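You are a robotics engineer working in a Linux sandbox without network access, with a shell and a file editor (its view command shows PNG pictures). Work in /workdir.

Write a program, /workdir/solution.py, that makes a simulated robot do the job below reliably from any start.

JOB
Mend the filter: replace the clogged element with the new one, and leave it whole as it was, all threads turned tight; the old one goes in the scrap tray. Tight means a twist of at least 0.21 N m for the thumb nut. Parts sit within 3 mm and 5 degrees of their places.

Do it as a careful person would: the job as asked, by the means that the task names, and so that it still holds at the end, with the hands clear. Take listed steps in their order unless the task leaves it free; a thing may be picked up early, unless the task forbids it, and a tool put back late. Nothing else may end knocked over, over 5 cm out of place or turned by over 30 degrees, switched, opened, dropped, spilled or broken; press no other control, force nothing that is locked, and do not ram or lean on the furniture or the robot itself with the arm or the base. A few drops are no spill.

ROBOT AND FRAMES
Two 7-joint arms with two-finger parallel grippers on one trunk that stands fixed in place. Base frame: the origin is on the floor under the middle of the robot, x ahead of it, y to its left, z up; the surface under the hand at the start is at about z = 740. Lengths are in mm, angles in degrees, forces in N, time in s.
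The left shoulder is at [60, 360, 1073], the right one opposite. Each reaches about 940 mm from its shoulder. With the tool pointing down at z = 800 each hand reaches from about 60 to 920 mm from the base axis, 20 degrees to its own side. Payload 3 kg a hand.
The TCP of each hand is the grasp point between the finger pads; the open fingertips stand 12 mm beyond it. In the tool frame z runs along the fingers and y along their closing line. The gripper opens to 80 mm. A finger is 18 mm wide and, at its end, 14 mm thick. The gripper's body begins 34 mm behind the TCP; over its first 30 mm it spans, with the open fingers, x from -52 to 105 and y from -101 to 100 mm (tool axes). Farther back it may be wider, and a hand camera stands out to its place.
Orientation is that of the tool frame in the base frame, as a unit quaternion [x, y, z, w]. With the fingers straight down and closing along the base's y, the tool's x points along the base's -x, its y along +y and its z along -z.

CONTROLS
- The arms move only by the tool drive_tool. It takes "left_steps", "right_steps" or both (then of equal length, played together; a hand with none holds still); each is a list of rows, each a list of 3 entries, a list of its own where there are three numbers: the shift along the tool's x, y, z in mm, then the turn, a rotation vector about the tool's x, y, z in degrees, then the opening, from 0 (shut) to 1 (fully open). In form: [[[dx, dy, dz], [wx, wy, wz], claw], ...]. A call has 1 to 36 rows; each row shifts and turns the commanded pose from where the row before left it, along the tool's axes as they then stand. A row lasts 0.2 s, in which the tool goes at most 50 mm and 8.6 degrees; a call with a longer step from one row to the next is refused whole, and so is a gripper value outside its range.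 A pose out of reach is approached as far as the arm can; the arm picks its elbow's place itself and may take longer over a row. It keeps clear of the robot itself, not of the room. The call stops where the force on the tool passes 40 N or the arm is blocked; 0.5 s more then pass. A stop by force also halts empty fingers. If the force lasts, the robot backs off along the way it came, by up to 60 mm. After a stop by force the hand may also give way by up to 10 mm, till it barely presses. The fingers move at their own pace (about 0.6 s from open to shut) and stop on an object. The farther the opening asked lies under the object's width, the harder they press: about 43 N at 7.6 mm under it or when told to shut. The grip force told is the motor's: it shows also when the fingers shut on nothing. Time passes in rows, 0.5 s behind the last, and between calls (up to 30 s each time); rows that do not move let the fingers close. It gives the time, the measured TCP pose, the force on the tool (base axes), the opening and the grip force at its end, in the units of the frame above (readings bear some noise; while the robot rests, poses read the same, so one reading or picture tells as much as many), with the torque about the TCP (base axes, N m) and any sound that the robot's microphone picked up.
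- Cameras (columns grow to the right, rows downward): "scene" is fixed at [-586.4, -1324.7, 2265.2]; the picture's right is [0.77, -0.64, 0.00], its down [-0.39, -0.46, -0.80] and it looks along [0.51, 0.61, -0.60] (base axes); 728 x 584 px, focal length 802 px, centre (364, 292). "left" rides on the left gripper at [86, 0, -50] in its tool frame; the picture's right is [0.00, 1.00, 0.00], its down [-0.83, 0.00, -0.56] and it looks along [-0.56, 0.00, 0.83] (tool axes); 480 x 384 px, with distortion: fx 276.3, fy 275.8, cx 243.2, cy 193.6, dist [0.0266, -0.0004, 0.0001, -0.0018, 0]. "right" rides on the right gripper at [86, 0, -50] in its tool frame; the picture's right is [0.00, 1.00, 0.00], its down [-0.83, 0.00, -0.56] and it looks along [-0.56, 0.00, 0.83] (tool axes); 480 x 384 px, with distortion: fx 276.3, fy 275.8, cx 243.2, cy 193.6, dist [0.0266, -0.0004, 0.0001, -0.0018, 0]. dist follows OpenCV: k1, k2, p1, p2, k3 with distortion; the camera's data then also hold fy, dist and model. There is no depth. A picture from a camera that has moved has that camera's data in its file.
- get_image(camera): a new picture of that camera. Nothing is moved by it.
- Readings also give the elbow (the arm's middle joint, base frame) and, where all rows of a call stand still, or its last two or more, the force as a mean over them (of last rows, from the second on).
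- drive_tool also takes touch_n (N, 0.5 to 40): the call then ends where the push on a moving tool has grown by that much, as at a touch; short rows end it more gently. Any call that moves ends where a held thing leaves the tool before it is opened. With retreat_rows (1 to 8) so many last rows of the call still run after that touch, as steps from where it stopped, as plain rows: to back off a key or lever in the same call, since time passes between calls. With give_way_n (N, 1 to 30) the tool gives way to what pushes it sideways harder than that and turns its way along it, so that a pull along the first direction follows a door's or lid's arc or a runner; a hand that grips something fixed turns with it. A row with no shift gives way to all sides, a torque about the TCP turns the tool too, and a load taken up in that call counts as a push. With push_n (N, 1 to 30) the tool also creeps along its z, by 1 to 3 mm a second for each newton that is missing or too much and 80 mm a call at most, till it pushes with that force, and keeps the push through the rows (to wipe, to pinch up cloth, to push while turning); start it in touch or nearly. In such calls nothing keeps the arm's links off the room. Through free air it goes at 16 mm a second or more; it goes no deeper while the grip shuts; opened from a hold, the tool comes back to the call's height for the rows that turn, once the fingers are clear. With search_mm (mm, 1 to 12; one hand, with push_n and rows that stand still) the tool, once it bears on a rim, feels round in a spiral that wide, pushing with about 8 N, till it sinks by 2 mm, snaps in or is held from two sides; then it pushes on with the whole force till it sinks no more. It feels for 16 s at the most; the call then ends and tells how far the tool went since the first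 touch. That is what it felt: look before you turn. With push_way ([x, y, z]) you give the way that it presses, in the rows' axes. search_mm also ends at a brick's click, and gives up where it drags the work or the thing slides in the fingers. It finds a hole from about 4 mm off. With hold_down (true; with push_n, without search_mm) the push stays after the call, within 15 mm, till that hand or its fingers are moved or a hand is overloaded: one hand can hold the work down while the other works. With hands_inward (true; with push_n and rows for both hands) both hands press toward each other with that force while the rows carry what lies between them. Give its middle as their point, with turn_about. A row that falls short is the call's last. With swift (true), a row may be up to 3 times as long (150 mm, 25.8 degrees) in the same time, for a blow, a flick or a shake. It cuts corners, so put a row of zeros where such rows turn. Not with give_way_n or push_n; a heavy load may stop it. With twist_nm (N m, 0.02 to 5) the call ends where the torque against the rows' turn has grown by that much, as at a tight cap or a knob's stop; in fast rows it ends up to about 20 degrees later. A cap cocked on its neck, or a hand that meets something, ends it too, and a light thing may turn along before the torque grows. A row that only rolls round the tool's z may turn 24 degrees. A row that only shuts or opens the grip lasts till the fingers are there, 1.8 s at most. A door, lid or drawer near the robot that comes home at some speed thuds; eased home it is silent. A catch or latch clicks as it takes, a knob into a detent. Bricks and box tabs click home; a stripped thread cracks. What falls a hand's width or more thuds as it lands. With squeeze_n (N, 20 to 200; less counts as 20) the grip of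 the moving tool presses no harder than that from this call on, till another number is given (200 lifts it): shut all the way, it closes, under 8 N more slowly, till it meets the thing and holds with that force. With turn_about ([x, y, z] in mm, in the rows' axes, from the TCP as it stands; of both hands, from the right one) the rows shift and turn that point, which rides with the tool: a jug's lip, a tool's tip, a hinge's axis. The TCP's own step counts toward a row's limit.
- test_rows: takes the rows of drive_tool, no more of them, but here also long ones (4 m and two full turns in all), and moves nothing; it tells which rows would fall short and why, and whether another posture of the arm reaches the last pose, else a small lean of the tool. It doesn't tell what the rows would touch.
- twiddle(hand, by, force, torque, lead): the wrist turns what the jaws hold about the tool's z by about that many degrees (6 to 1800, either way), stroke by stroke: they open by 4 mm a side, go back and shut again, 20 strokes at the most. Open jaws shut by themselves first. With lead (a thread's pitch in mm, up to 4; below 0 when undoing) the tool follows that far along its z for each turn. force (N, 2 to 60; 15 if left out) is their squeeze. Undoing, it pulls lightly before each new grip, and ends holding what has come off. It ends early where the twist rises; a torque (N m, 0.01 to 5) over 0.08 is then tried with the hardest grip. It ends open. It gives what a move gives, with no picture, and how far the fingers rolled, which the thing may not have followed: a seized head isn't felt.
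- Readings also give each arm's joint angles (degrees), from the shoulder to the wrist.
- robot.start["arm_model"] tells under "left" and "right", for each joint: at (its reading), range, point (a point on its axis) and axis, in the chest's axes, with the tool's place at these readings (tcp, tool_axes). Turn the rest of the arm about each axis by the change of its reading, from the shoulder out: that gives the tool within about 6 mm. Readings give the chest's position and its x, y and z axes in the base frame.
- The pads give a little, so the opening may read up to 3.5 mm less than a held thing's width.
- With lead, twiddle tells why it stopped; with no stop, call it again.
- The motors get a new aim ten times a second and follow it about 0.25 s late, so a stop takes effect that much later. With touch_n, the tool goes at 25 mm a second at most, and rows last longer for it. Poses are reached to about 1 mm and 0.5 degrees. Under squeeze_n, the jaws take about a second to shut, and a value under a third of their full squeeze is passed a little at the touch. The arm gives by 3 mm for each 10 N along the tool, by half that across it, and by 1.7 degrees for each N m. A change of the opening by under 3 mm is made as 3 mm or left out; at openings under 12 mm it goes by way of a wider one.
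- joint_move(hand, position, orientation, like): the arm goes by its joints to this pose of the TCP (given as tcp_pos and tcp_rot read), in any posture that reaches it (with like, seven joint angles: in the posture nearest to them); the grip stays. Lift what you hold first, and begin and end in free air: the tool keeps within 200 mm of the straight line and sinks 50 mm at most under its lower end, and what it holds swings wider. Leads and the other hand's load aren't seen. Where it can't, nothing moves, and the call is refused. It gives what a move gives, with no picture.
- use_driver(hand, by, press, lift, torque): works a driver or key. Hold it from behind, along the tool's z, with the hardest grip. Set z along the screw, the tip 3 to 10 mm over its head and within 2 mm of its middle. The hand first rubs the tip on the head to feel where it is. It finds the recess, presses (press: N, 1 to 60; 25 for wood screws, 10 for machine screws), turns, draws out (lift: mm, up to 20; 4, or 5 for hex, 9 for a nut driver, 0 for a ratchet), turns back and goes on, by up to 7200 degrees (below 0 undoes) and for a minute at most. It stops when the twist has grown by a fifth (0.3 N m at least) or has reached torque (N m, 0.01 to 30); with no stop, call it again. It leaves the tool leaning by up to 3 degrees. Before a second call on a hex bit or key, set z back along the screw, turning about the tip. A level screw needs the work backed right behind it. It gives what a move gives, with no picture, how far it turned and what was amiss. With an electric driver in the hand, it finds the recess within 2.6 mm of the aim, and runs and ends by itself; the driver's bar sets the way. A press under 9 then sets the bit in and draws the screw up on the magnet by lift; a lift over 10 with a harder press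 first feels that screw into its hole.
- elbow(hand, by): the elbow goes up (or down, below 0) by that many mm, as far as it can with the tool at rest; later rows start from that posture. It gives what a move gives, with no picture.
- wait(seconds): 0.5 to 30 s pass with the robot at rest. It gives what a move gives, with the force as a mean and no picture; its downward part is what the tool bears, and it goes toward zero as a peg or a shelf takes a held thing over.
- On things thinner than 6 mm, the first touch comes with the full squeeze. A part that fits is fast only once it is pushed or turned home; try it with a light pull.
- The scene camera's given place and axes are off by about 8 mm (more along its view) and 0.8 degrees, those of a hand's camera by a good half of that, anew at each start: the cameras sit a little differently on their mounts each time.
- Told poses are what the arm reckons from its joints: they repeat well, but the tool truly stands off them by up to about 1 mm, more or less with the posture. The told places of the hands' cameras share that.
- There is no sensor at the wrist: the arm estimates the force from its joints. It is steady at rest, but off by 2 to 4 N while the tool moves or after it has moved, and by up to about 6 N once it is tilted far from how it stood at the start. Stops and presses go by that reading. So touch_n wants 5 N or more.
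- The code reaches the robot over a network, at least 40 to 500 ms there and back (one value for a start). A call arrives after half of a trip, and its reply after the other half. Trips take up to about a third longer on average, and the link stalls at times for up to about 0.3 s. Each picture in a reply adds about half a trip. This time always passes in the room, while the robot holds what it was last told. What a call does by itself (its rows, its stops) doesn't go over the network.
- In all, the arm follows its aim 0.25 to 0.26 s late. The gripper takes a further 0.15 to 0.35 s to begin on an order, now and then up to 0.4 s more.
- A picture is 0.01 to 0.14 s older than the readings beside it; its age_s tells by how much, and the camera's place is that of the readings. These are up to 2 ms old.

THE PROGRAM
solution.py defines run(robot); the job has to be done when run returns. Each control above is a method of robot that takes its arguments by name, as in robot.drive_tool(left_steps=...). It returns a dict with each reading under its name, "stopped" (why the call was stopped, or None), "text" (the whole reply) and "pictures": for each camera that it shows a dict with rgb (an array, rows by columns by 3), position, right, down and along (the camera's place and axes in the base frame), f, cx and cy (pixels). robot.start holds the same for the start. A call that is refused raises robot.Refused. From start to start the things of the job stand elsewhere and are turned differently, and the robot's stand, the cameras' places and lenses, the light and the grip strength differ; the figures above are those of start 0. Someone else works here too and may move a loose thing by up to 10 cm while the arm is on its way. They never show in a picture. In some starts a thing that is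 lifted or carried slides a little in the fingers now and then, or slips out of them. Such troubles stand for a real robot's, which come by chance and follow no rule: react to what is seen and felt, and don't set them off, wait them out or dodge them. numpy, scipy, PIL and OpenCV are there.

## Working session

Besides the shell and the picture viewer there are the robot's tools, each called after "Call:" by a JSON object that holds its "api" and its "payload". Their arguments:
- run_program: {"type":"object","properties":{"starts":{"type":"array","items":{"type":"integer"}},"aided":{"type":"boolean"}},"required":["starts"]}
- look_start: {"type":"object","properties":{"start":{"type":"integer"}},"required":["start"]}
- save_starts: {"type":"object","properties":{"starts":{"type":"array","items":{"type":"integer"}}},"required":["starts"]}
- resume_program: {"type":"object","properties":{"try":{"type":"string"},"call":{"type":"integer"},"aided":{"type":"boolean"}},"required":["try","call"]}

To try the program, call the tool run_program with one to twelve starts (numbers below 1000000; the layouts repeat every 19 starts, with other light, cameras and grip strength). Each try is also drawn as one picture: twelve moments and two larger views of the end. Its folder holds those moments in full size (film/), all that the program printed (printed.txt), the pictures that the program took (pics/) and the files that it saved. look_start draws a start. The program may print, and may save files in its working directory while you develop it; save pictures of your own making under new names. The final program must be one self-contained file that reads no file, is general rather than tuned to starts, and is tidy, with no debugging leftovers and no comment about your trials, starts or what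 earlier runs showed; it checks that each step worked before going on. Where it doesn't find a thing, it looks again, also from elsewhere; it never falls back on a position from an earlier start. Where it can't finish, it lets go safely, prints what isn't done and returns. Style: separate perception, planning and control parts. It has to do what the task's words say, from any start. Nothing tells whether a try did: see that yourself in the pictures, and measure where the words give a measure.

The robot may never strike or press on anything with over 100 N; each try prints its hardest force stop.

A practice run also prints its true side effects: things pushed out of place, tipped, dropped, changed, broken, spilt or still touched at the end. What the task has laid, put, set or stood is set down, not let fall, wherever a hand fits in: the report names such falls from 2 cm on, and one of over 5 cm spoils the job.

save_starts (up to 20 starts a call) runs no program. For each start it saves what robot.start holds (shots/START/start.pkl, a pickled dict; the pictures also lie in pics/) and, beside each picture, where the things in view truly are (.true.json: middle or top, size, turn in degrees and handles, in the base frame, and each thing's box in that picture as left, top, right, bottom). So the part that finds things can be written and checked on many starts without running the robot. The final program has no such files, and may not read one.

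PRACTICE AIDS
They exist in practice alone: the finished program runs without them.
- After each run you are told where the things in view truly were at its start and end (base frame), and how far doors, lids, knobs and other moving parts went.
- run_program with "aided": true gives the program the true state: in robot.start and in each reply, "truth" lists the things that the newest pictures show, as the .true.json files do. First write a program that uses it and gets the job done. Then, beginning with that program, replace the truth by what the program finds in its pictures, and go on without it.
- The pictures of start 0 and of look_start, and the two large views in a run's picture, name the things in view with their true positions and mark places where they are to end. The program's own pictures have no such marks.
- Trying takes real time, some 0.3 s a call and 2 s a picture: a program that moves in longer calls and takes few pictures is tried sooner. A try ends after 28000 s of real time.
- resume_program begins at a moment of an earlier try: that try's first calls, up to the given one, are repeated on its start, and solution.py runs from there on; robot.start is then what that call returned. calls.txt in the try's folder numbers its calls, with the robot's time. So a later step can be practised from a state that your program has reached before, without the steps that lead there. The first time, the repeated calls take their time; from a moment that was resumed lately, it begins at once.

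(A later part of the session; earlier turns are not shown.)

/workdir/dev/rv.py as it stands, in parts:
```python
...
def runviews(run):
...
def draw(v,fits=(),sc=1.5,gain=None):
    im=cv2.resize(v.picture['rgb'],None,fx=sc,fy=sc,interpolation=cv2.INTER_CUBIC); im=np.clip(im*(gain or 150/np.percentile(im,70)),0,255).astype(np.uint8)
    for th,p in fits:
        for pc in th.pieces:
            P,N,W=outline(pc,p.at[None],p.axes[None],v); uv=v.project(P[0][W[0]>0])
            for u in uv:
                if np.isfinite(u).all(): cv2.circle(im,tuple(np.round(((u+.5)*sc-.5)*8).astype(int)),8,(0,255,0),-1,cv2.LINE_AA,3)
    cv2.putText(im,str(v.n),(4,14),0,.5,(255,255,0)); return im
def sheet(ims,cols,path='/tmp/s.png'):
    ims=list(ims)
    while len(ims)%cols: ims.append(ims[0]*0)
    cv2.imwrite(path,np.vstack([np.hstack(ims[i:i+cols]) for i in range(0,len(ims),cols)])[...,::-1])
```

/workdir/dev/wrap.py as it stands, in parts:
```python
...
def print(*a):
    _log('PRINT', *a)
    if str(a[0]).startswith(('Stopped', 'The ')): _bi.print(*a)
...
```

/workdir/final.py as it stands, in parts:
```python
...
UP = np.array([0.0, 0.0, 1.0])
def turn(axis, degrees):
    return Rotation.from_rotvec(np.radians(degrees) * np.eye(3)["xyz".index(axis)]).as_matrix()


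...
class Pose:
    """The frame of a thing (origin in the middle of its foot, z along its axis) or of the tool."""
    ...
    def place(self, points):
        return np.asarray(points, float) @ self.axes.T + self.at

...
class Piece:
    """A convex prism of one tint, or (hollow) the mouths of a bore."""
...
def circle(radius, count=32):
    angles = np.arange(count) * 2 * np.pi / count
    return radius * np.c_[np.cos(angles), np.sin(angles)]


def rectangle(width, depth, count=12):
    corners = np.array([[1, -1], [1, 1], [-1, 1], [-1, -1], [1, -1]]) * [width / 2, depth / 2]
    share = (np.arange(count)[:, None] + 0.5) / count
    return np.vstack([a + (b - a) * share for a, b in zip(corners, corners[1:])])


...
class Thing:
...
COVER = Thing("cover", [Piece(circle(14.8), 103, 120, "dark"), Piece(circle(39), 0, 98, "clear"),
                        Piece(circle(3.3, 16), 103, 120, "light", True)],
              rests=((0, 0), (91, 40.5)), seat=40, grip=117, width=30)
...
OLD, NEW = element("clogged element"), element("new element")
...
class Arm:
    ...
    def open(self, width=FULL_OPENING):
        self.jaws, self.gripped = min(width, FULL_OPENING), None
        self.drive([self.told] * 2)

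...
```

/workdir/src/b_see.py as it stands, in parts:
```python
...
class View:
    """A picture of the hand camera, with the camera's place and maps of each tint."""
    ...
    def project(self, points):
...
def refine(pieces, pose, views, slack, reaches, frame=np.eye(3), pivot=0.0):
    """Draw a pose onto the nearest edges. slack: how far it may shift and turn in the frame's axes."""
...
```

View /tmp/s.png

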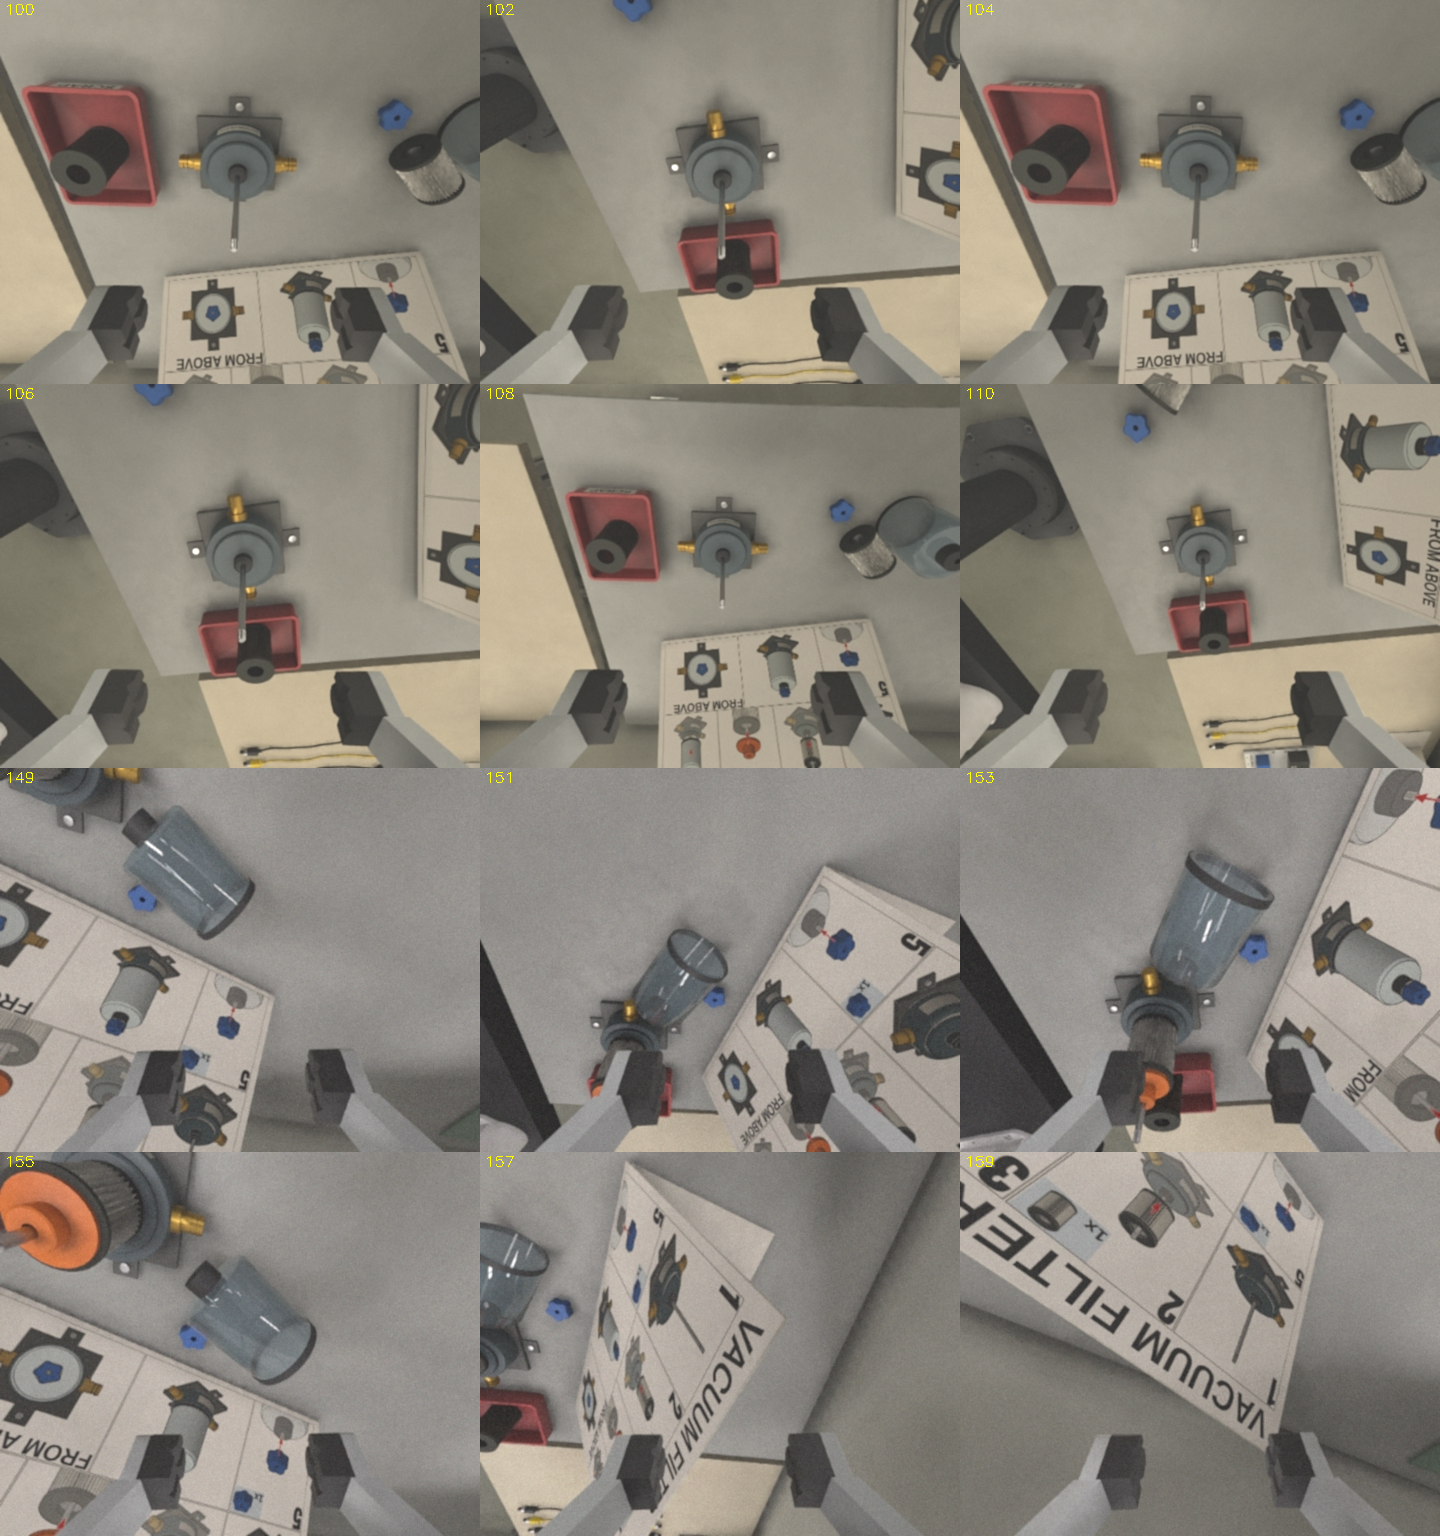

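```bash
cd /workdir; python - <<'EOF'
exec(open('dev/rv.py').read())
def bar(w,d): return rectangle(w,d,8)
BASE=Thing('b',[Piece(bar(90,90),0,6,'dark'),Piece(bar(136,20),0,4,'dark'),Piece(bar(17,146),14,31,'red'),Piece(circle(43),6,40,'dark'),Piece(circle(36),40,47,'dark')])
ims=[]
V,rod=runviews('014_start6'); ims.append(draw(V[91],[(BASE,Pose(rod))],3)[:720,:720])
V,rod=runviews('015_start8'); ims.append(draw(V[100],[(BASE,Pose(rod))],4)[280:1000,600:1320]); 
R=turn('z',-44+90+180)@turn('y',90)
for n in (146,148):
  for h in (-44,-44+90):
    R=turn('z',h)@turn('y',90); p=Pose(np.array([711,226,777.])-R[:,2]*35,R); v=V[n]; print(n,h,refine(NEW.pieces,p,[v],(5,5,1,1,1,10),(4,3,2)).score)
  u=(v.project(np.array([711,226,777.]))*4).astype(int); im=cv2.copyMakeBorder(draw(v,[(NEW,p)],4),400,400,400,400,0); ims.append(im[u[1]+40:u[1]+760,u[0]+40:u[0]+760])
sheet(ims,2)
EOF
```

```text
146 -44 0.08072770298956343
146 46 0.32025924442453235
148 -44 0.09275743101595452
148 46 0.3989030415034256
```

View /tmp/s.png

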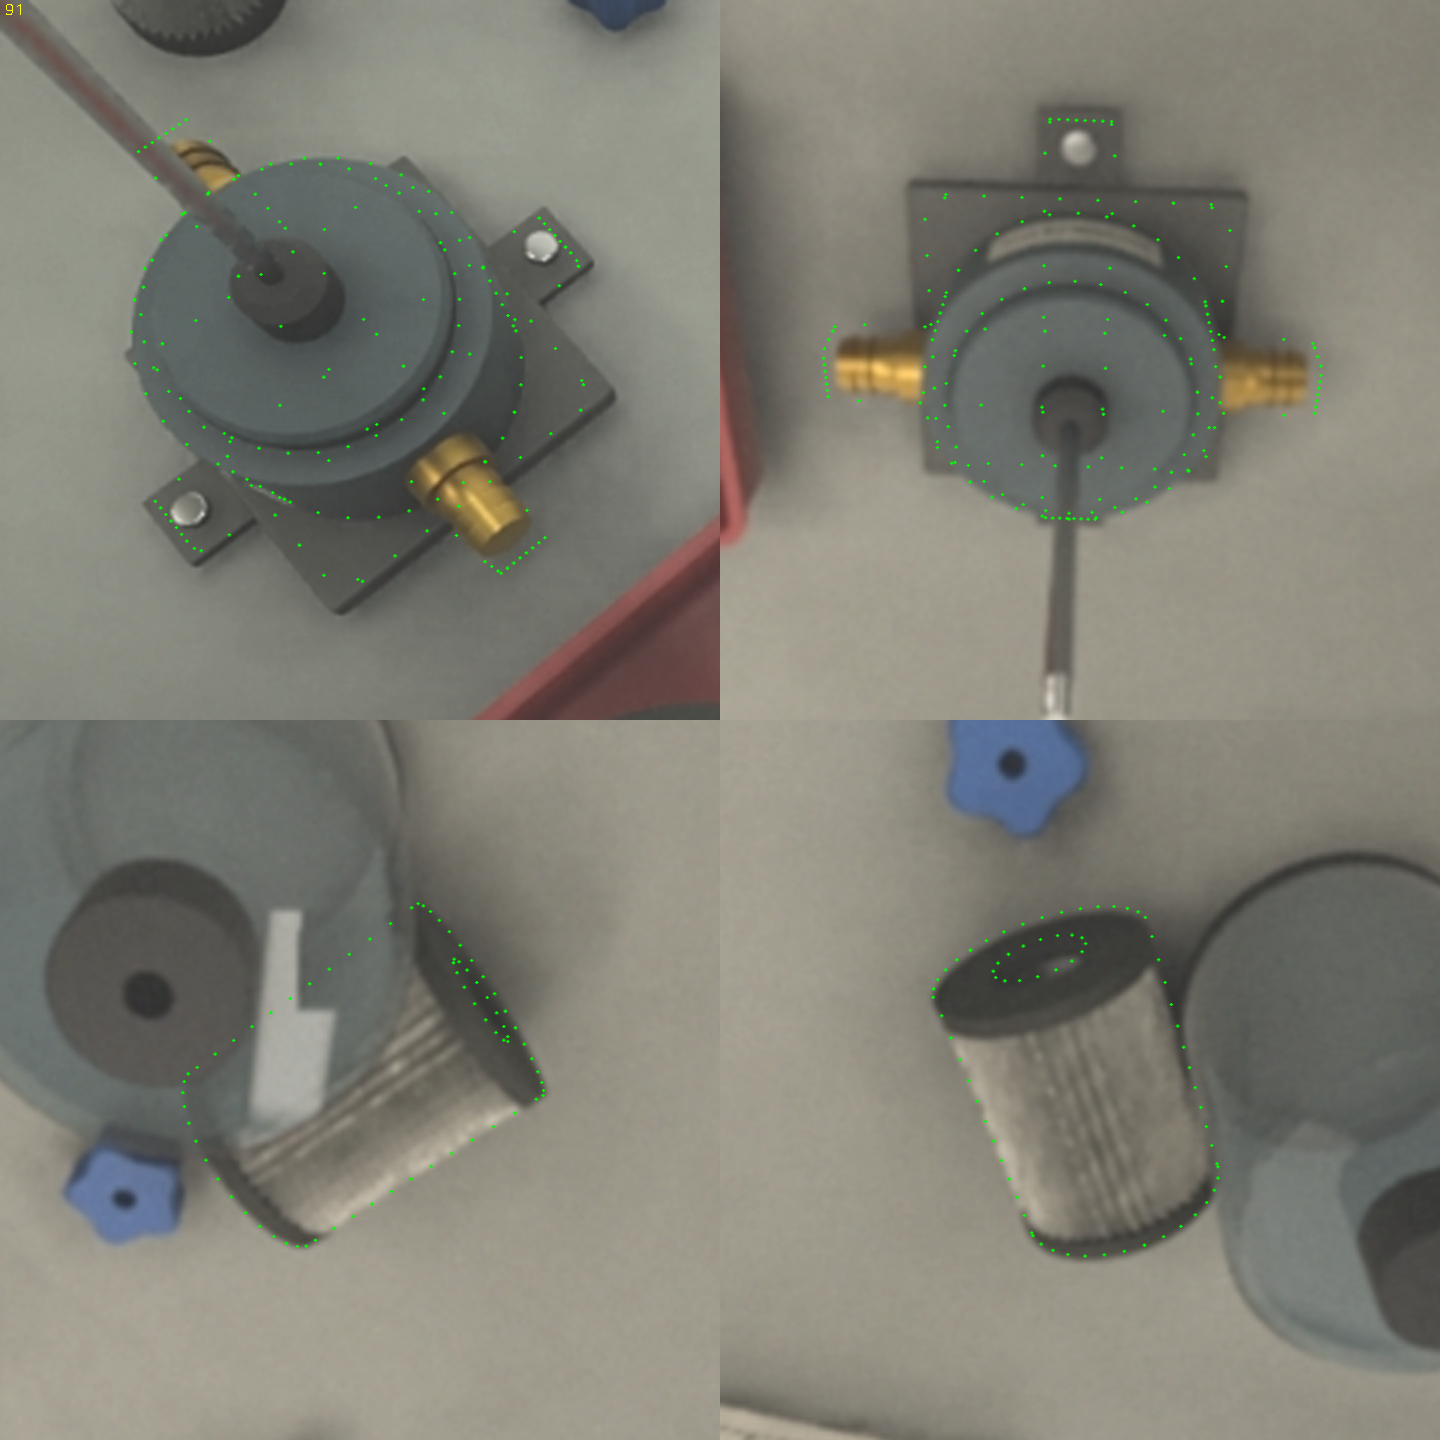

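```bash
cd /workdir; python - <<'EOF'
exec(open('dev/rv.py').read())
V8,rod8=runviews('015_start8');V11,rod11=runviews('015_start11');V0,rod0=runviews('015_start0')
def lying(c,h,half,lean=90):
    R=turn('z',h)@turn('y',lean); return Pose(np.array(c,float)-R[:,2]*half,R)
_t=View.tint
def tint(s,name,blur):
    if name=='pale': return -_t(s,'dark',blur)
    return _t(s,name,blur)
View.tint=tint
for rc,t,rb in ((27,4,26),(27,5,25.5),(27,6,26)):
  for bt in ('pale','light'):
    P=[Piece(circle(rc),0,t,'dark'),Piece(circle(rc),70-t,70,'dark'),Piece(circle(rb),t,70-t,bt)]
    print(rc,t,rb,bt,[round(refine(P,lying([711,226,777],46,35),[V8[n]],(5,5,1,1,1,10),(4,3,2,1.5),pivot=35).score,2) for n in (100,104,108,146,148)], [round(refine(P[:2],lying([711,226,777],46,35),[V8[n]],(5,5,1,1,1,10),(4,3,2,1.5),pivot=35).score,2) for n in (100,104,108,146,148)])
cases=[(V11[n],lying([476,173,791],-120,60)) for n in (149,151,153,155,165,167,169,171)]+[(V0[n],lying([513,149,791],-119,60)) for n in sorted(V0)[-4:]]
K,W,H=COVER.pieces
for name,P in dict(old=[K,W,H],g6=[K,Piece(circle(39),6,98,'clear'),Piece(circle(40.5),0,6,'dark')],g8=[K,Piece(circle(38.5),8,98,'clear'),Piece(circle(40.5),0,8,'dark')],g8b=[K,Piece(circle(38),8,100,'clear'),Piece(circle(40),0,8,'dark')],nowall=[K,Piece(circle(40.5),0,7,'dark')]).items():
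    print(name,[round(refine(P,p,[v],(5,5,1,1,1,10),(4,3,2,1.5),pivot=60).score,2) for v,p in cases])
C=Thing('c',[K,Piece(circle(39),6,98,'clear'),Piece(circle(40.5),0,6,'dark')]); ims=[]
for v,p in (cases[0],cases[3],cases[-1],cases[-2]):
    p=refine(C.pieces,p,[v],(5,5,1,1,1,10),(4,3,2,1.5),pivot=60); u=(v.project(p.place(UP*60))*4).astype(int); im=cv2.copyMakeBorder(draw(v,[(C,p)],4),400,400,400,400,0); ims.append(im[u[1]+80:u[1]+720,u[0]+40:u[0]+760])
sheet(ims,2)
EOF
```

```text
27 4 26 pale [0.47, 0.46, 0.42, 0.36, 0.44] [0.61, 0.61, 0.62, 0.46, 0.61]
27 4 26 light [0.6, 0.59, 0.62, 0.42, 0.54] [0.61, 0.61, 0.62, 0.46, 0.61]
27 5 25.5 pale [0.51, 0.5, 0.48, 0.4, 0.5] [0.61, 0.61, 0.61, 0.47, 0.61]
27 5 25.5 light [0.59, 0.59, 0.62, 0.47, 0.58] [0.61, 0.61, 0.61, 0.47, 0.61]
27 6 26 pale [0.51, 0.5, 0.49, 0.39, 0.49] [0.6, 0.59, 0.6, 0.46, 0.6]
27 6 26 light [0.6, 0.6, 0.6, 0.46, 0.58] [0.6, 0.59, 0.6, 0.46, 0.6]
old [0.49, 0.24, 0.21, 0.54, 0.22, 0.55, 0.61, 0.56, 0.63, 0.52, 0.51, 0.6]
g6 [0.54, 0.33, 0.22, 0.56, 0.22, 0.57, 0.55, 0.59, 0.6, 0.52, 0.53, 0.59]
g8 [0.54, 0.34, 0.23, 0.54, 0.25, 0.57, 0.58, 0.58, 0.62, 0.55, 0.53, 0.6]
g8b [0.54, 0.32, 0.25, 0.53, 0.26, 0.55, 0.56, 0.57, 0.59, 0.54, 0.52, 0.59]
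nowall [0.68, 0.4, 0.21, 0.7, 0.21, 0.69, 0.65, 0.71, 0.72, 0.63, 0.64, 0.68]
```

View /tmp/s.png

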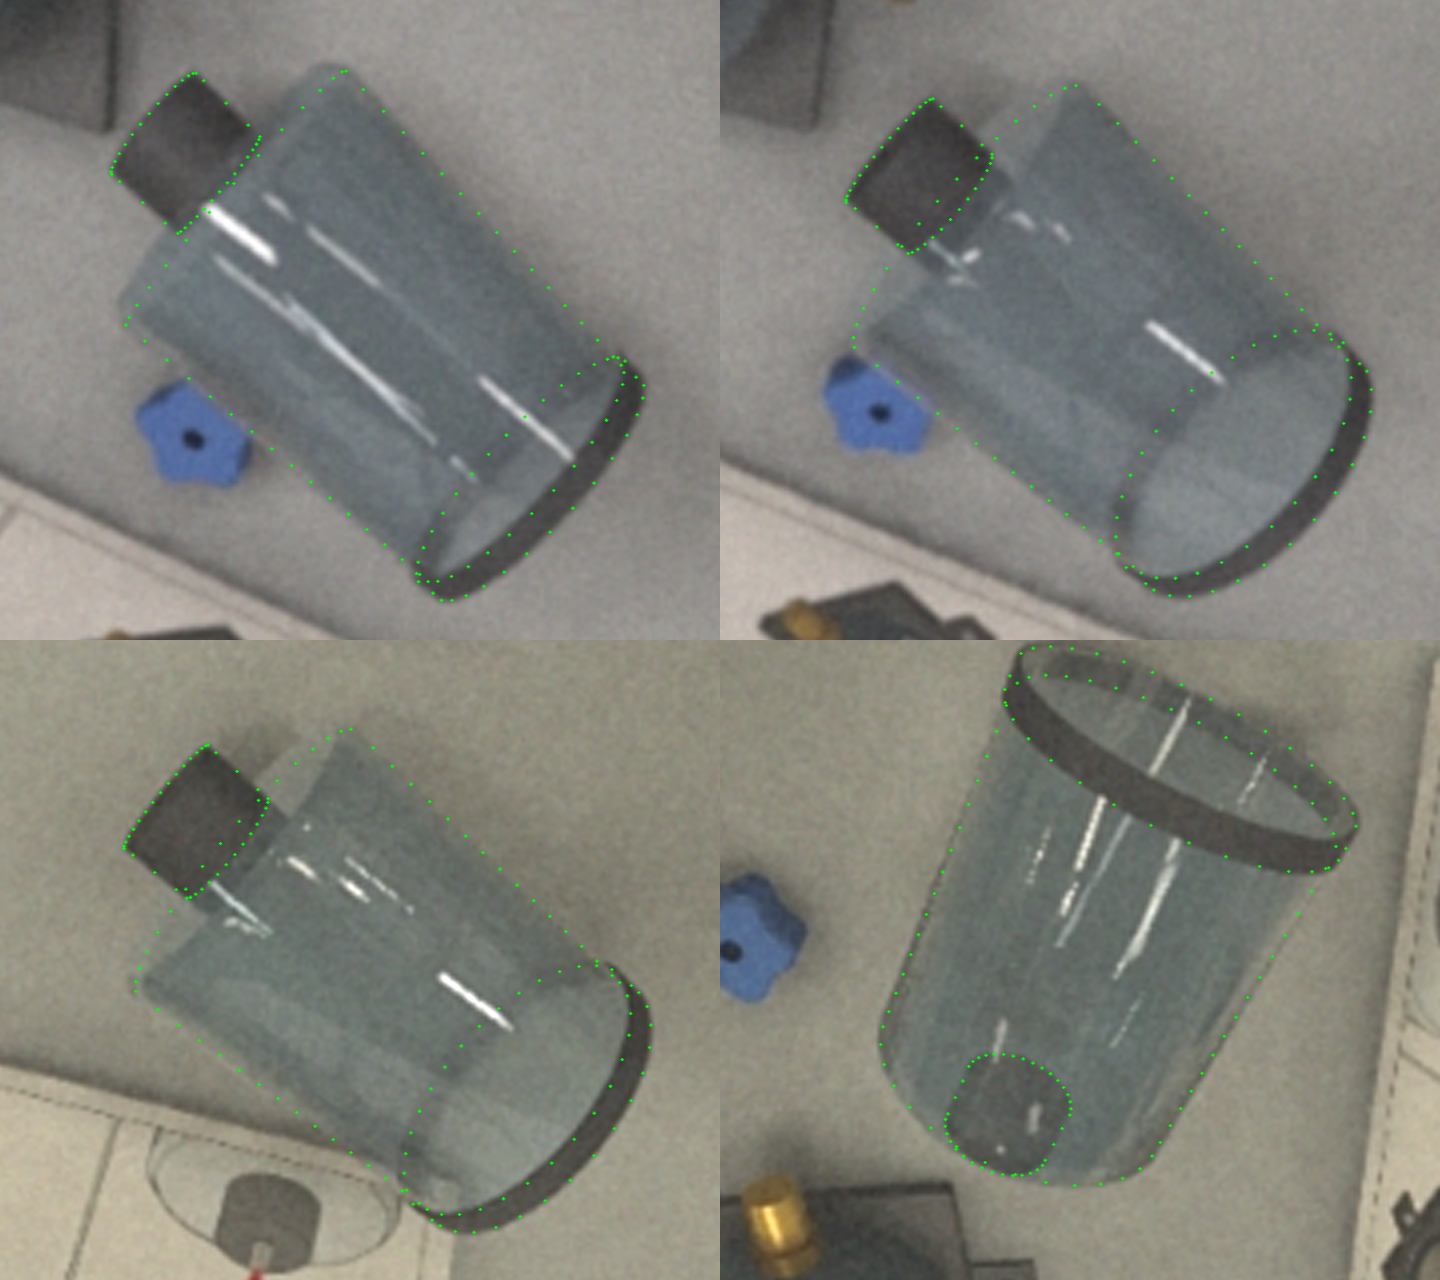

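```bash
cd /workdir && cat src/a_base.py src/b_see.py
```

```text
"""Replace the clogged element of a vacuum filter with one arm and its hand camera.

Lengths are in mm, angles in degrees, places in the base frame. The parts of this file:
things (shapes), perception (outline fits), planning (reach and clearance), control (moves)
and the job itself.
"""
from dataclasses import dataclass, field

import cv2
import numpy as np
from scipy.optimize import least_squares
from scipy.spatial.transform import Rotation

UP = np.array([0.0, 0.0, 1.0])


def turn(axis, degrees):
    return Rotation.from_rotvec(np.radians(degrees) * np.eye(3)["xyz".index(axis)]).as_matrix()


def unit(v):
    return v / np.maximum(np.linalg.norm(v, axis=-1, keepdims=True), 1e-9)


def gap_xy(a, b):
    return float(np.hypot(a[0] - b[0], a[1] - b[1]))


@dataclass
class Pose:
    """The frame of a thing (origin in the middle of its foot, z along its axis) or of the tool."""
    at: np.ndarray
    axes: np.ndarray = field(default_factory=lambda: np.eye(3))
    score: float = 0.0

    def __matmul__(self, other):
        return Pose(self.place(other.at), self.axes @ other.axes, other.score)

    def inverse(self):
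        return Pose(-self.axes.T @ self.at, self.axes.T)

    def place(self, points):
        return np.asarray(points, float) @ self.axes.T + self.at

    @property
    def lean(self):
        return float(np.degrees(np.arccos(np.clip(self.axes[2, 2], -1, 1))))


# ----------------------------------------------------------------------------- things

@dataclass
class Piece:
    """A convex prism of one tint, or (hollow) the mouths of a bore."""
    ring: np.ndarray
    low: float
    high: float
    tint: str
    hollow: bool = False


def circle(radius, count=32):
    angles = np.arange(count) * 2 * np.pi / count
    return radius * np.c_[np.cos(angles), np.sin(angles)]


def rectangle(width, depth, count=12):
    corners = np.array([[1, -1], [1, 1], [-1, 1], [-1, -1], [1, -1]]) * [width / 2, depth / 2]
    share = (np.arange(count)[:, None] + 0.5) / count
    return np.vstack([a + (b - a) * share for a, b in zip(corners, corners[1:])])


@dataclass(eq=False)
class Thing:
    name: str
    pieces: list
    rests: tuple = ((0, 0),)    # how it can rest on a top: lean of its axis, height of its origin
    yaws: range = range(0, 360, 12)
    seat: float = 0.0           # height of its foot over the bench in the whole filter
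    grip: float = 0.0           # height of the TCP over its foot
    width: float = 0.0          # what the jaws close on
    tilts: tuple = (0, 20, 35)  # tilts of the hand to take it with; the first serves at the rod
    rod_tilts: tuple = (-50, 50)    # from which tilt to which the hand keeps off the rod
    play: float = 0.3           # how far it can stand off the rod's axis

    @property
    def height(self):
        return max(piece.high for piece in self.pieces)

    @property
    def radius(self):
        return max(np.linalg.norm(piece.ring, axis=1).max() for piece in self.pieces)


def element(name):
    return Thing(name, [Piece(circle(26.8), 0, 70, "dark"), Piece(circle(11.5, 16), 0, 70, "light", True)],
                 rests=((0, 0), (90, 27)), seat=47, grip=55, width=53,
                 tilts=(45, 55, 20, 0), rod_tilts=(41, 75), play=8)


NUT_HOLE = Piece(circle(3, 16), 0, 16, "blue", True)
NUT = Thing("thumb nut", [Piece(circle(14.4), 0, 16, "blue"), NUT_HOLE],
            rests=((0, 0), (90, 14.5)), seat=160, grip=15, width=30)
COVER = Thing("cover", [Piece(circle(14.8), 103, 120, "dark"), Piece(circle(39), 0, 98, "clear"),
                        Piece(circle(3.3, 16), 103, 120, "light", True)],
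              rests=((0, 0), (91, 40.5)), seat=40, grip=117, width=30)
RETAINER = Thing("retainer", [Piece(circle(22.4), 0, 5, "orange"), Piece(circle(10, 16), 10, 21, "orange"),
                              Piece(circle(3.3, 16), 0, 21, "orange", True)],
                 rests=((0, 0), (126, 21), (180, 21)), seat=117, grip=22, width=21)
OLD, NEW = element("clogged element"), element("new element")
TRAY = Thing("scrap tray", [Piece(rectangle(140, 110), 0, 35, "red")], yaws=range(0, 180, 10))
LEAFLET = Thing("leaflet", [Piece(rectangle(297, 420, 16), 0, 1, "cream")], rests=((-63, 132),),
                yaws=range(-48, 49, 6))
ROD_TIP = 170.0
TRAY_FLOOR = 4.0


# ------------------------------------------------------------------------- perception

class View:
    """A picture of the hand camera, with the camera's place and maps of each tint."""

    def __init__(self, picture, tool, opening, mount, white=None):
        self.picture, self.tool, self.opening = picture, tool, opening
        self.told = Pose(np.array(picture["position"], float),
                         np.array([picture["right"], picture["down"], picture["along"]], float).T)
        self.white = np.median(picture["rgb"].reshape(-1, 3), axis=0) + 1.0
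        self.remount(mount, white)

    def remount(self, mount, white=None):
        self.camera = self.told @ mount
        self.white = self.white if white is None else white
        self.maps = {}

    def project(self, points):
        local = (points - self.camera.at) @ self.camera.axes
        depth = np.where(local[..., 2] > 5, local[..., 2], np.nan)
        x, y = local[..., 0] / depth, local[..., 1] / depth
        pic = self.picture
        k1, k2, p1, p2, k3 = pic.get("dist", (0,) * 5)
        r2 = x * x + y * y
        gain = np.where(r2 < 4, 1 + r2 * (k1 + r2 * (k2 + r2 * k3)), np.nan)
        u = x * gain + 2 * p1 * x * y + p2 * (r2 + 2 * x * x)
        v = y * gain + 2 * p2 * x * y + p1 * (r2 + 2 * y * y)
        return np.stack([pic["f"] * u + pic["cx"], pic.get("fy", pic["f"]) * v + pic["cy"]], axis=-1)

    def fingers(self):
        mask = np.zeros(self.picture["rgb"].shape[:2], np.uint8)
        half = self.opening / 2
        for side in (-1, 1):
            corners = [[x, side * (half + y), z] for x in (-10, 10)
                       for y, z in ((-1, 12), (15, 12), (-1, -20), (26, -20))]
            outline = np.nan_to_num(self.project(self.tool.place(corners))).astype(np.int32)
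            cv2.fillConvexPoly(mask, cv2.convexHull(outline), 1)
        return mask > 0

    def tint(self, name, blur):
        """How much each pixel has of a tint, in steps of a clear edge; NaN on the fingers."""
        if (name, blur) not in self.maps:
            rgb = cv2.GaussianBlur(self.picture["rgb"].astype(np.float32) + 1, (0, 0), blur) / self.white
            r, g, b = np.moveaxis(rgb, 2, 0)
            values = {
                "blue": lambda: np.maximum(b - r, 0) / 0.2,
                "orange": lambda: np.maximum(np.minimum(r - 1.5 * g + 0.5 * b, 2 * (g - b)), 0) / 0.12,
                "red": lambda: np.maximum(r - g, 0) / 0.15,
                "dark": lambda: (1.5 * np.log(rgb.min(axis=2)) - 2.5 * np.log(rgb.max(axis=2))) / 0.3,
                "light": lambda: np.log(rgb.max(axis=2)) / 0.2,
                "clear": lambda: np.clip(np.log(b / r), -0.05, 0.2) / 0.06,
                "cream": lambda: np.clip(np.log(r / b), -0.02, 0.05) / 0.04 + np.maximum(np.log(g), -0.15) / 0.12,
            }[name]()
            self.maps[name, blur] = np.where(self.fingers(), np.nan, values).astype(np.float32)
        return self.maps[name, blur]

    def sample(self, name, pixels, blur=0.7):
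        flat = np.nan_to_num(pixels, nan=-9).astype(np.float32).reshape(-1, 2)
        rows = np.resize(flat, (len(flat) // 1024 + 1, 1024, 2))
        values = cv2.remap(self.tint(name, blur), rows, None, cv2.INTER_LINEAR, borderValue=np.nan)
        return values.ravel()[:len(flat)].reshape(pixels.shape[:-1])


def outline(piece, at, axes, view):
    """Points on a piece's outline for many poses: places, outward normals and weights."""
    eye = np.einsum("hji,hj->hi", axes, view.camera.at - at)[:, None]
    count, ring = len(at), piece.ring
    along = unit(np.roll(ring, -1, axis=0) - np.roll(ring, 1, axis=0))
    facing = ((eye[..., :2] - ring) * np.c_[along[:, 1], -along[:, 0]]).sum(axis=-1) > 0
    points, tangents, shown = [], [], []
    for z, face in ((piece.high, eye[..., 2] > piece.high), (piece.low, eye[..., 2] < piece.low)):
        points.append(np.broadcast_to(np.c_[ring, np.full(len(ring), z)], (count, len(ring), 3)))
        tangents.append(np.c_[along, np.zeros(len(ring))])
        shown.append(np.broadcast_to(face, facing.shape) if piece.hollow else facing != face)
    if not piece.hollow:
        heights = np.arange(piece.low + 3, piece.high, 6.0)
        for shift in (-1, 1):
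            flank = ring[np.argmax(facing & ~np.roll(facing, shift, axis=1), axis=1)]
            points.append(np.c_[flank, np.zeros(count)][:, None] + heights[:, None] * UP)
            tangents.append(np.tile(UP, (len(heights), 1)))
            shown.append(np.repeat(facing.any(axis=1)[:, None], len(heights), axis=1))
    points = np.concatenate(points, axis=1)
    normals = np.cross(np.vstack(tangents), unit(points - eye))
    weights = np.concatenate(shown, axis=1) * np.linalg.norm(normals, axis=-1)
    inner = points * UP if piece.hollow else UP * (piece.low + piece.high) / 2
    outward = np.sign((normals * (points - inner)).sum(axis=-1, keepdims=True))
    normals = unit(normals) * (-outward if piece.hollow else outward)
    into_base = axes.transpose(0, 2, 1)
    return points @ into_base + at[:, None], normals @ into_base, weights


def contrast(view, piece, points, normals, offsets, span):
    """The fall of the piece's tint across its outline, at each offset along the normals."""
    pixels = view.project(points)
    per_mm = view.project(points + normals) - pixels
    half = np.maximum(span, 1.2 / np.maximum(np.linalg.norm(per_mm, axis=-1), 1e-6))[..., None]
    inner, outer = (view.sample(piece.tint, pixels[..., None, :] + per_mm[..., None, :] * shift[..., None],
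                                1.5 if span > 2.5 else 0.7) for shift in (offsets - half, offsets + half))
    return np.abs(inner - outer) if piece.tint == "light" else inner - outer


def agreement(pieces, at, axes, views, span):
    """For many poses, how well the outlines lie on edges of their tint: 1 at best."""
    found, seen, whole = np.zeros((3, len(at)))
    for view in views:
        for piece in pieces:
            points, normals, weights = outline(piece, at, axes, view)
            fall = contrast(view, piece, points, normals, np.zeros(1), span)[..., 0]
            found += (weights * np.tanh(np.nan_to_num(fall))).sum(axis=1)
            seen += (weights * np.isfinite(fall)).sum(axis=1)
            whole += weights.sum(axis=1) / len(views)
    return found / np.maximum(seen, 0.5 * whole + 1e-6)


def refine(pieces, pose, views, slack, reaches, frame=np.eye(3), pivot=0.0):
    """Draw a pose onto the nearest edges. slack: how far it may shift and turn in the frame's axes."""
    into_frame = np.kron(np.eye(2), frame.T)
    stiffness = into_frame.T @ np.diag(1 / np.r_[slack[:3], np.radians(slack[3:])] ** 2) @ into_frame
    moved = np.zeros(6)
    for reach in reaches:
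        centre, offsets = pose.place(UP * pivot), np.linspace(-reach, reach, 17)
        rows, misses, trusts = [], [], []
        for view in views:
            for piece in pieces:
                points, normals, weights = (a[0] for a in outline(piece, pose.at[None], pose.axes[None], view))
                fall = contrast(view, piece, points, normals, offsets, reach / 4)
                fall = np.where(np.isfinite(fall).all(axis=1, keepdims=True), fall, 0)
                peak = np.maximum(fall.max(axis=1), 1e-6)
                top = np.maximum(fall - 0.7 * peak[:, None], 0) + 1e-12
                rows.append(np.c_[normals, np.cross(points - centre, normals)])
                misses.append(top @ offsets / top.sum(axis=1))
                trusts.append(weights * np.tanh(peak) ** 2)
        rows, misses, trusts = np.vstack(rows), np.concatenate(misses), np.concatenate(trusts)
        step = np.zeros(6)
        for _ in range(4):
            weighted = rows.T * trusts / (1 + ((misses - rows @ step) / (reach / 3)) ** 2)
            step = np.linalg.solve(weighted @ rows + stiffness, weighted @ misses - stiffness @ moved)
        moved += step
        spin = Rotation.from_rotvec(step[3:]).as_matrix()
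        pose = Pose(centre + step[:3] + spin @ (pose.at - centre), spin @ pose.axes)
    pose.score = float(agreement(pieces, pose.at[None], pose.axes[None], views, reaches[-1] / 2)[0])
    return pose


def best_few(pieces, at, axes, views, span, count=3):
    """The best of many trial poses, none close to a better one."""
    scores = np.concatenate([agreement(pieces, at[i:i + 1000], axes[i:i + 1000], views, span)
                             for i in range(0, len(at), 1000)] + [[]])
    chosen = []
    while len(chosen) < count and len(scores) and scores.max() > 0.1:
        i = int(scores.argmax())
        chosen.append(Pose(at[i], axes[i], scores[i]))
        scores[np.linalg.norm(at - at[i], axis=1) < 3 * span] = -1
    return chosen


def grid(centre, half, step):
    ranges = [c + step * np.arange(-(h // step), h // step + 1) for c, h in zip(centre, half)]
    return np.stack(np.meshgrid(*ranges), axis=-1).reshape(-1, len(centre))


def tinted(thing, at, axes, views):
    """Which trial poses have the thing's own tint at its middle, in half of the views that show it."""
    piece = thing.pieces[0]
    middles = at + axes[:, :, 2] * (piece.low + piece.high) / 2
    values = np.array([view.sample(piece.tint, view.project(middles), 2.5) for view in views])
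    return (values > 0.5).sum(axis=0) >= np.maximum(np.isfinite(values).sum(axis=0) / 2, 1)


def resting_poses(thing, views, centre, half, rests=None, step=5.0):
    """Fits of a thing that rests on the level of centre, within half of it; best first."""
    spots, fits = grid(centre, (*half, 0), step), []
    for lean, height in rests or thing.rests:
        round_about = lean % 180 == 0 and thing is not TRAY
        turns = np.array([turn("z", yaw) @ turn("y", lean) for yaw in ([0] if round_about else thing.yaws)])
        axes = np.repeat(turns, len(spots), axis=0)
        middle = (thing.pieces[0].low + thing.pieces[0].high) / 2
        at = np.tile(spots, (len(turns), 1)) + UP * height - axes[:, :, 2] * middle * [1, 1, 0]
        keep = tinted(thing, at, axes, views)
        slack = (30, 30, 0.1, 0.1, 0.1, 20) if lean % 180 == 0 else (30, 30, 0.3, 1, 1, 20)
        fits += [refine(thing.pieces, trial, views, slack, np.geomspace(1.5 * step, 0.3 * step, 5), pivot=middle)
                 for trial in best_few(thing.pieces, at[keep], axes[keep], views, 0.8 * step)]
    return sorted(fits, key=lambda fit: -fit.score)


def spatial_poses(thing, views, centre, half, upright=False, step=6.0):
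    """Fits of a thing anywhere in a box, from two views or more; best first."""
    middle = (thing.pieces[0].low + thing.pieces[0].high) / 2
    spots = grid(centre, half, step)
    values = np.array([view.sample(thing.pieces[0].tint, view.project(spots), 2.5) for view in views])
    votes = (values > 0.5).sum(axis=0)
    spots = spots[votes >= np.maximum(2, 0.6 * np.isfinite(values).sum(axis=0))]
    turns = np.array([turn("z", yaw) @ turn("y", lean) for lean in ([0] if upright else range(0, 181, 20))
                      for yaw in np.arange(0, 360, 22 / max(np.sin(np.radians(lean)), 0.05))])
    axes = np.repeat(turns, len(spots), axis=0)
    at = np.tile(spots, (len(turns), 1)) - axes[:, :, 2] * middle
    keep = np.random.default_rng(0).permutation(len(at))[:12000]
    slack = (30, 30, 30) + ((0.1,) * 3 if upright else (30,) * 3)
    fits = [refine(thing.pieces, trial, views, slack, np.geomspace(2 * step, 1.5, 7), pivot=middle)
            for trial in best_few(thing.pieces, at[keep], axes[keep], views, step, count=6)]
    return sorted(fits, key=lambda fit: -fit.score)


def pose_on_rod(thing, views, rod):
    """The best fit of a thing that stands around the rod, seated or higher."""
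    heights = np.arange(thing.seat - 2, ROD_TIP + 2, 2.0)
    at, axes = rod + heights[:, None] * UP, np.tile(np.eye(3), (len(heights), 1, 1))
    slack = (thing.play, thing.play, 4, 0.1, 0.1, 0.1)
    pieces = thing.pieces[:1] if thing is COVER else thing.pieces
    fits = [refine(pieces, trial, views, slack, (5, 3, 2, 1.5)) for trial in best_few(pieces, at, axes, views, 2.0)]
    return sorted(fits, key=lambda fit: -fit.score)


def pose_in_hand(thing, held, view):
    """A held thing's pose in the tool's frame: the one believed, unless the picture shows another."""
    believed = view.tool @ held
    pivot = float(believed.inverse().place(view.tool.at)[2])
    near = refine(thing.pieces, believed, [view], (1, 0.5, 1, 0.2, 0.5, 0.2), (3, 2, 1.5), view.tool.axes, pivot)
    trials = [view.tool @ Pose(shift, turn("y", tilt)) @ held
              for shift in grid(np.zeros(3), (16, 0, 16), 4) for tilt in range(-30, 31, 10)]
    at, axes = np.array([t.at for t in trials]), np.array([t.axes for t in trials])
    fits = [refine(thing.pieces, trial, [view], (5, 1, 5, 0.3, 6, 0.3), (5, 3, 2, 2, 1.5), view.tool.axes, pivot)
            for trial in best_few(thing.pieces, at, axes, [view], 3.0)]
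    best = max(fits + [near], key=lambda fit: fit.score)
    shifted = np.linalg.norm(best.place(UP * pivot) - believed.place(UP * pivot)) > 4.5
    turned = best.axes[:, 2] @ believed.axes[:, 2] < np.cos(np.radians(3.5))
    if (shifted or turned) and best.score > max(0.3, near.score + 0.08):
        return view.tool.inverse() @ best
    return Pose(held.at, held.axes, near.score)


def sight_of_hole(view, nut):
    """The direction, in the camera's axes, to the middle of the nut's hole; None if unclear."""
    for fit in resting_poses(NUT, [view], nut, (27, 27), NUT.rests[:1], step=3)[:1]:
        fit = refine(NUT.pieces, fit, [view], (5, 5, 5, 0.1, 0.1, 0.1), (3, 2))
        hole = refine([NUT_HOLE], fit, [view], (3, 3, 0.1, 0.1, 0.1, 0.1), (2.5, 1.5, 1.2))
        if fit.score > 0.4 and hole.score > 0.45:
            return unit(view.camera.inverse().place(hole.place(UP * NUT.height)))
    return None


def solve_mount(sightings, nut):
    """From sights of the nut's hole: the camera's error on its mount, the nut's foot, the misfit."""
    def mount(x):
        return Pose(x[3:6], Rotation.from_rotvec(np.radians(x[6:])).as_matrix())

    def misfits(x):
        return np.concatenate([np.cross((view.told @ mount(x)).inverse().place(x[:3] + UP * NUT.height), sight)
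                               for view, sight in sightings])

    x = least_squares(lambda x: np.r_[misfits(x) / 0.25, x[3:6] / 5, x[6:] / 0.5],
                      np.r_[nut, np.zeros(6)], loss="soft_l1").x
    return mount(x), x[:3], float(np.sqrt(np.mean(misfits(x) ** 2)))


def bench_colour(views, rod):
    points = np.vstack([np.c_[circle(radius), np.zeros(32)] for radius in (120, 160, 200)]) + rod
    colours = []
    for view in views:
        pixels = np.nan_to_num(view.project(points), nan=-1).astype(int)
        rgb = view.picture["rgb"]
        pixels = pixels[((pixels >= 0) & (pixels < rgb.shape[1::-1])).all(axis=1)]
        colours.append(rgb[pixels[:, 1], pixels[:, 0]])
    return np.median(np.vstack(colours), axis=0) + 1.0


def bare_bench(views, spots, radius):
    """Which spots lie, in some view, amid plain bench."""
    disc = np.vstack([np.c_[circle(r, 24), np.zeros(24)] for r in np.linspace(0, radius, 6)])
    bare = np.zeros(len(spots), bool)
    for view in views:
        pixels = view.project(spots[:, None] + disc)
        light, hue = view.sample("light", pixels, 2.5), view.sample("clear", pixels, 2.5)
        bare |= (np.ptp(light, axis=1) < 1.2) & (np.ptp(hue, axis=1) < 0.9) & (light.min(axis=1) > -2.5)
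    return bare
```

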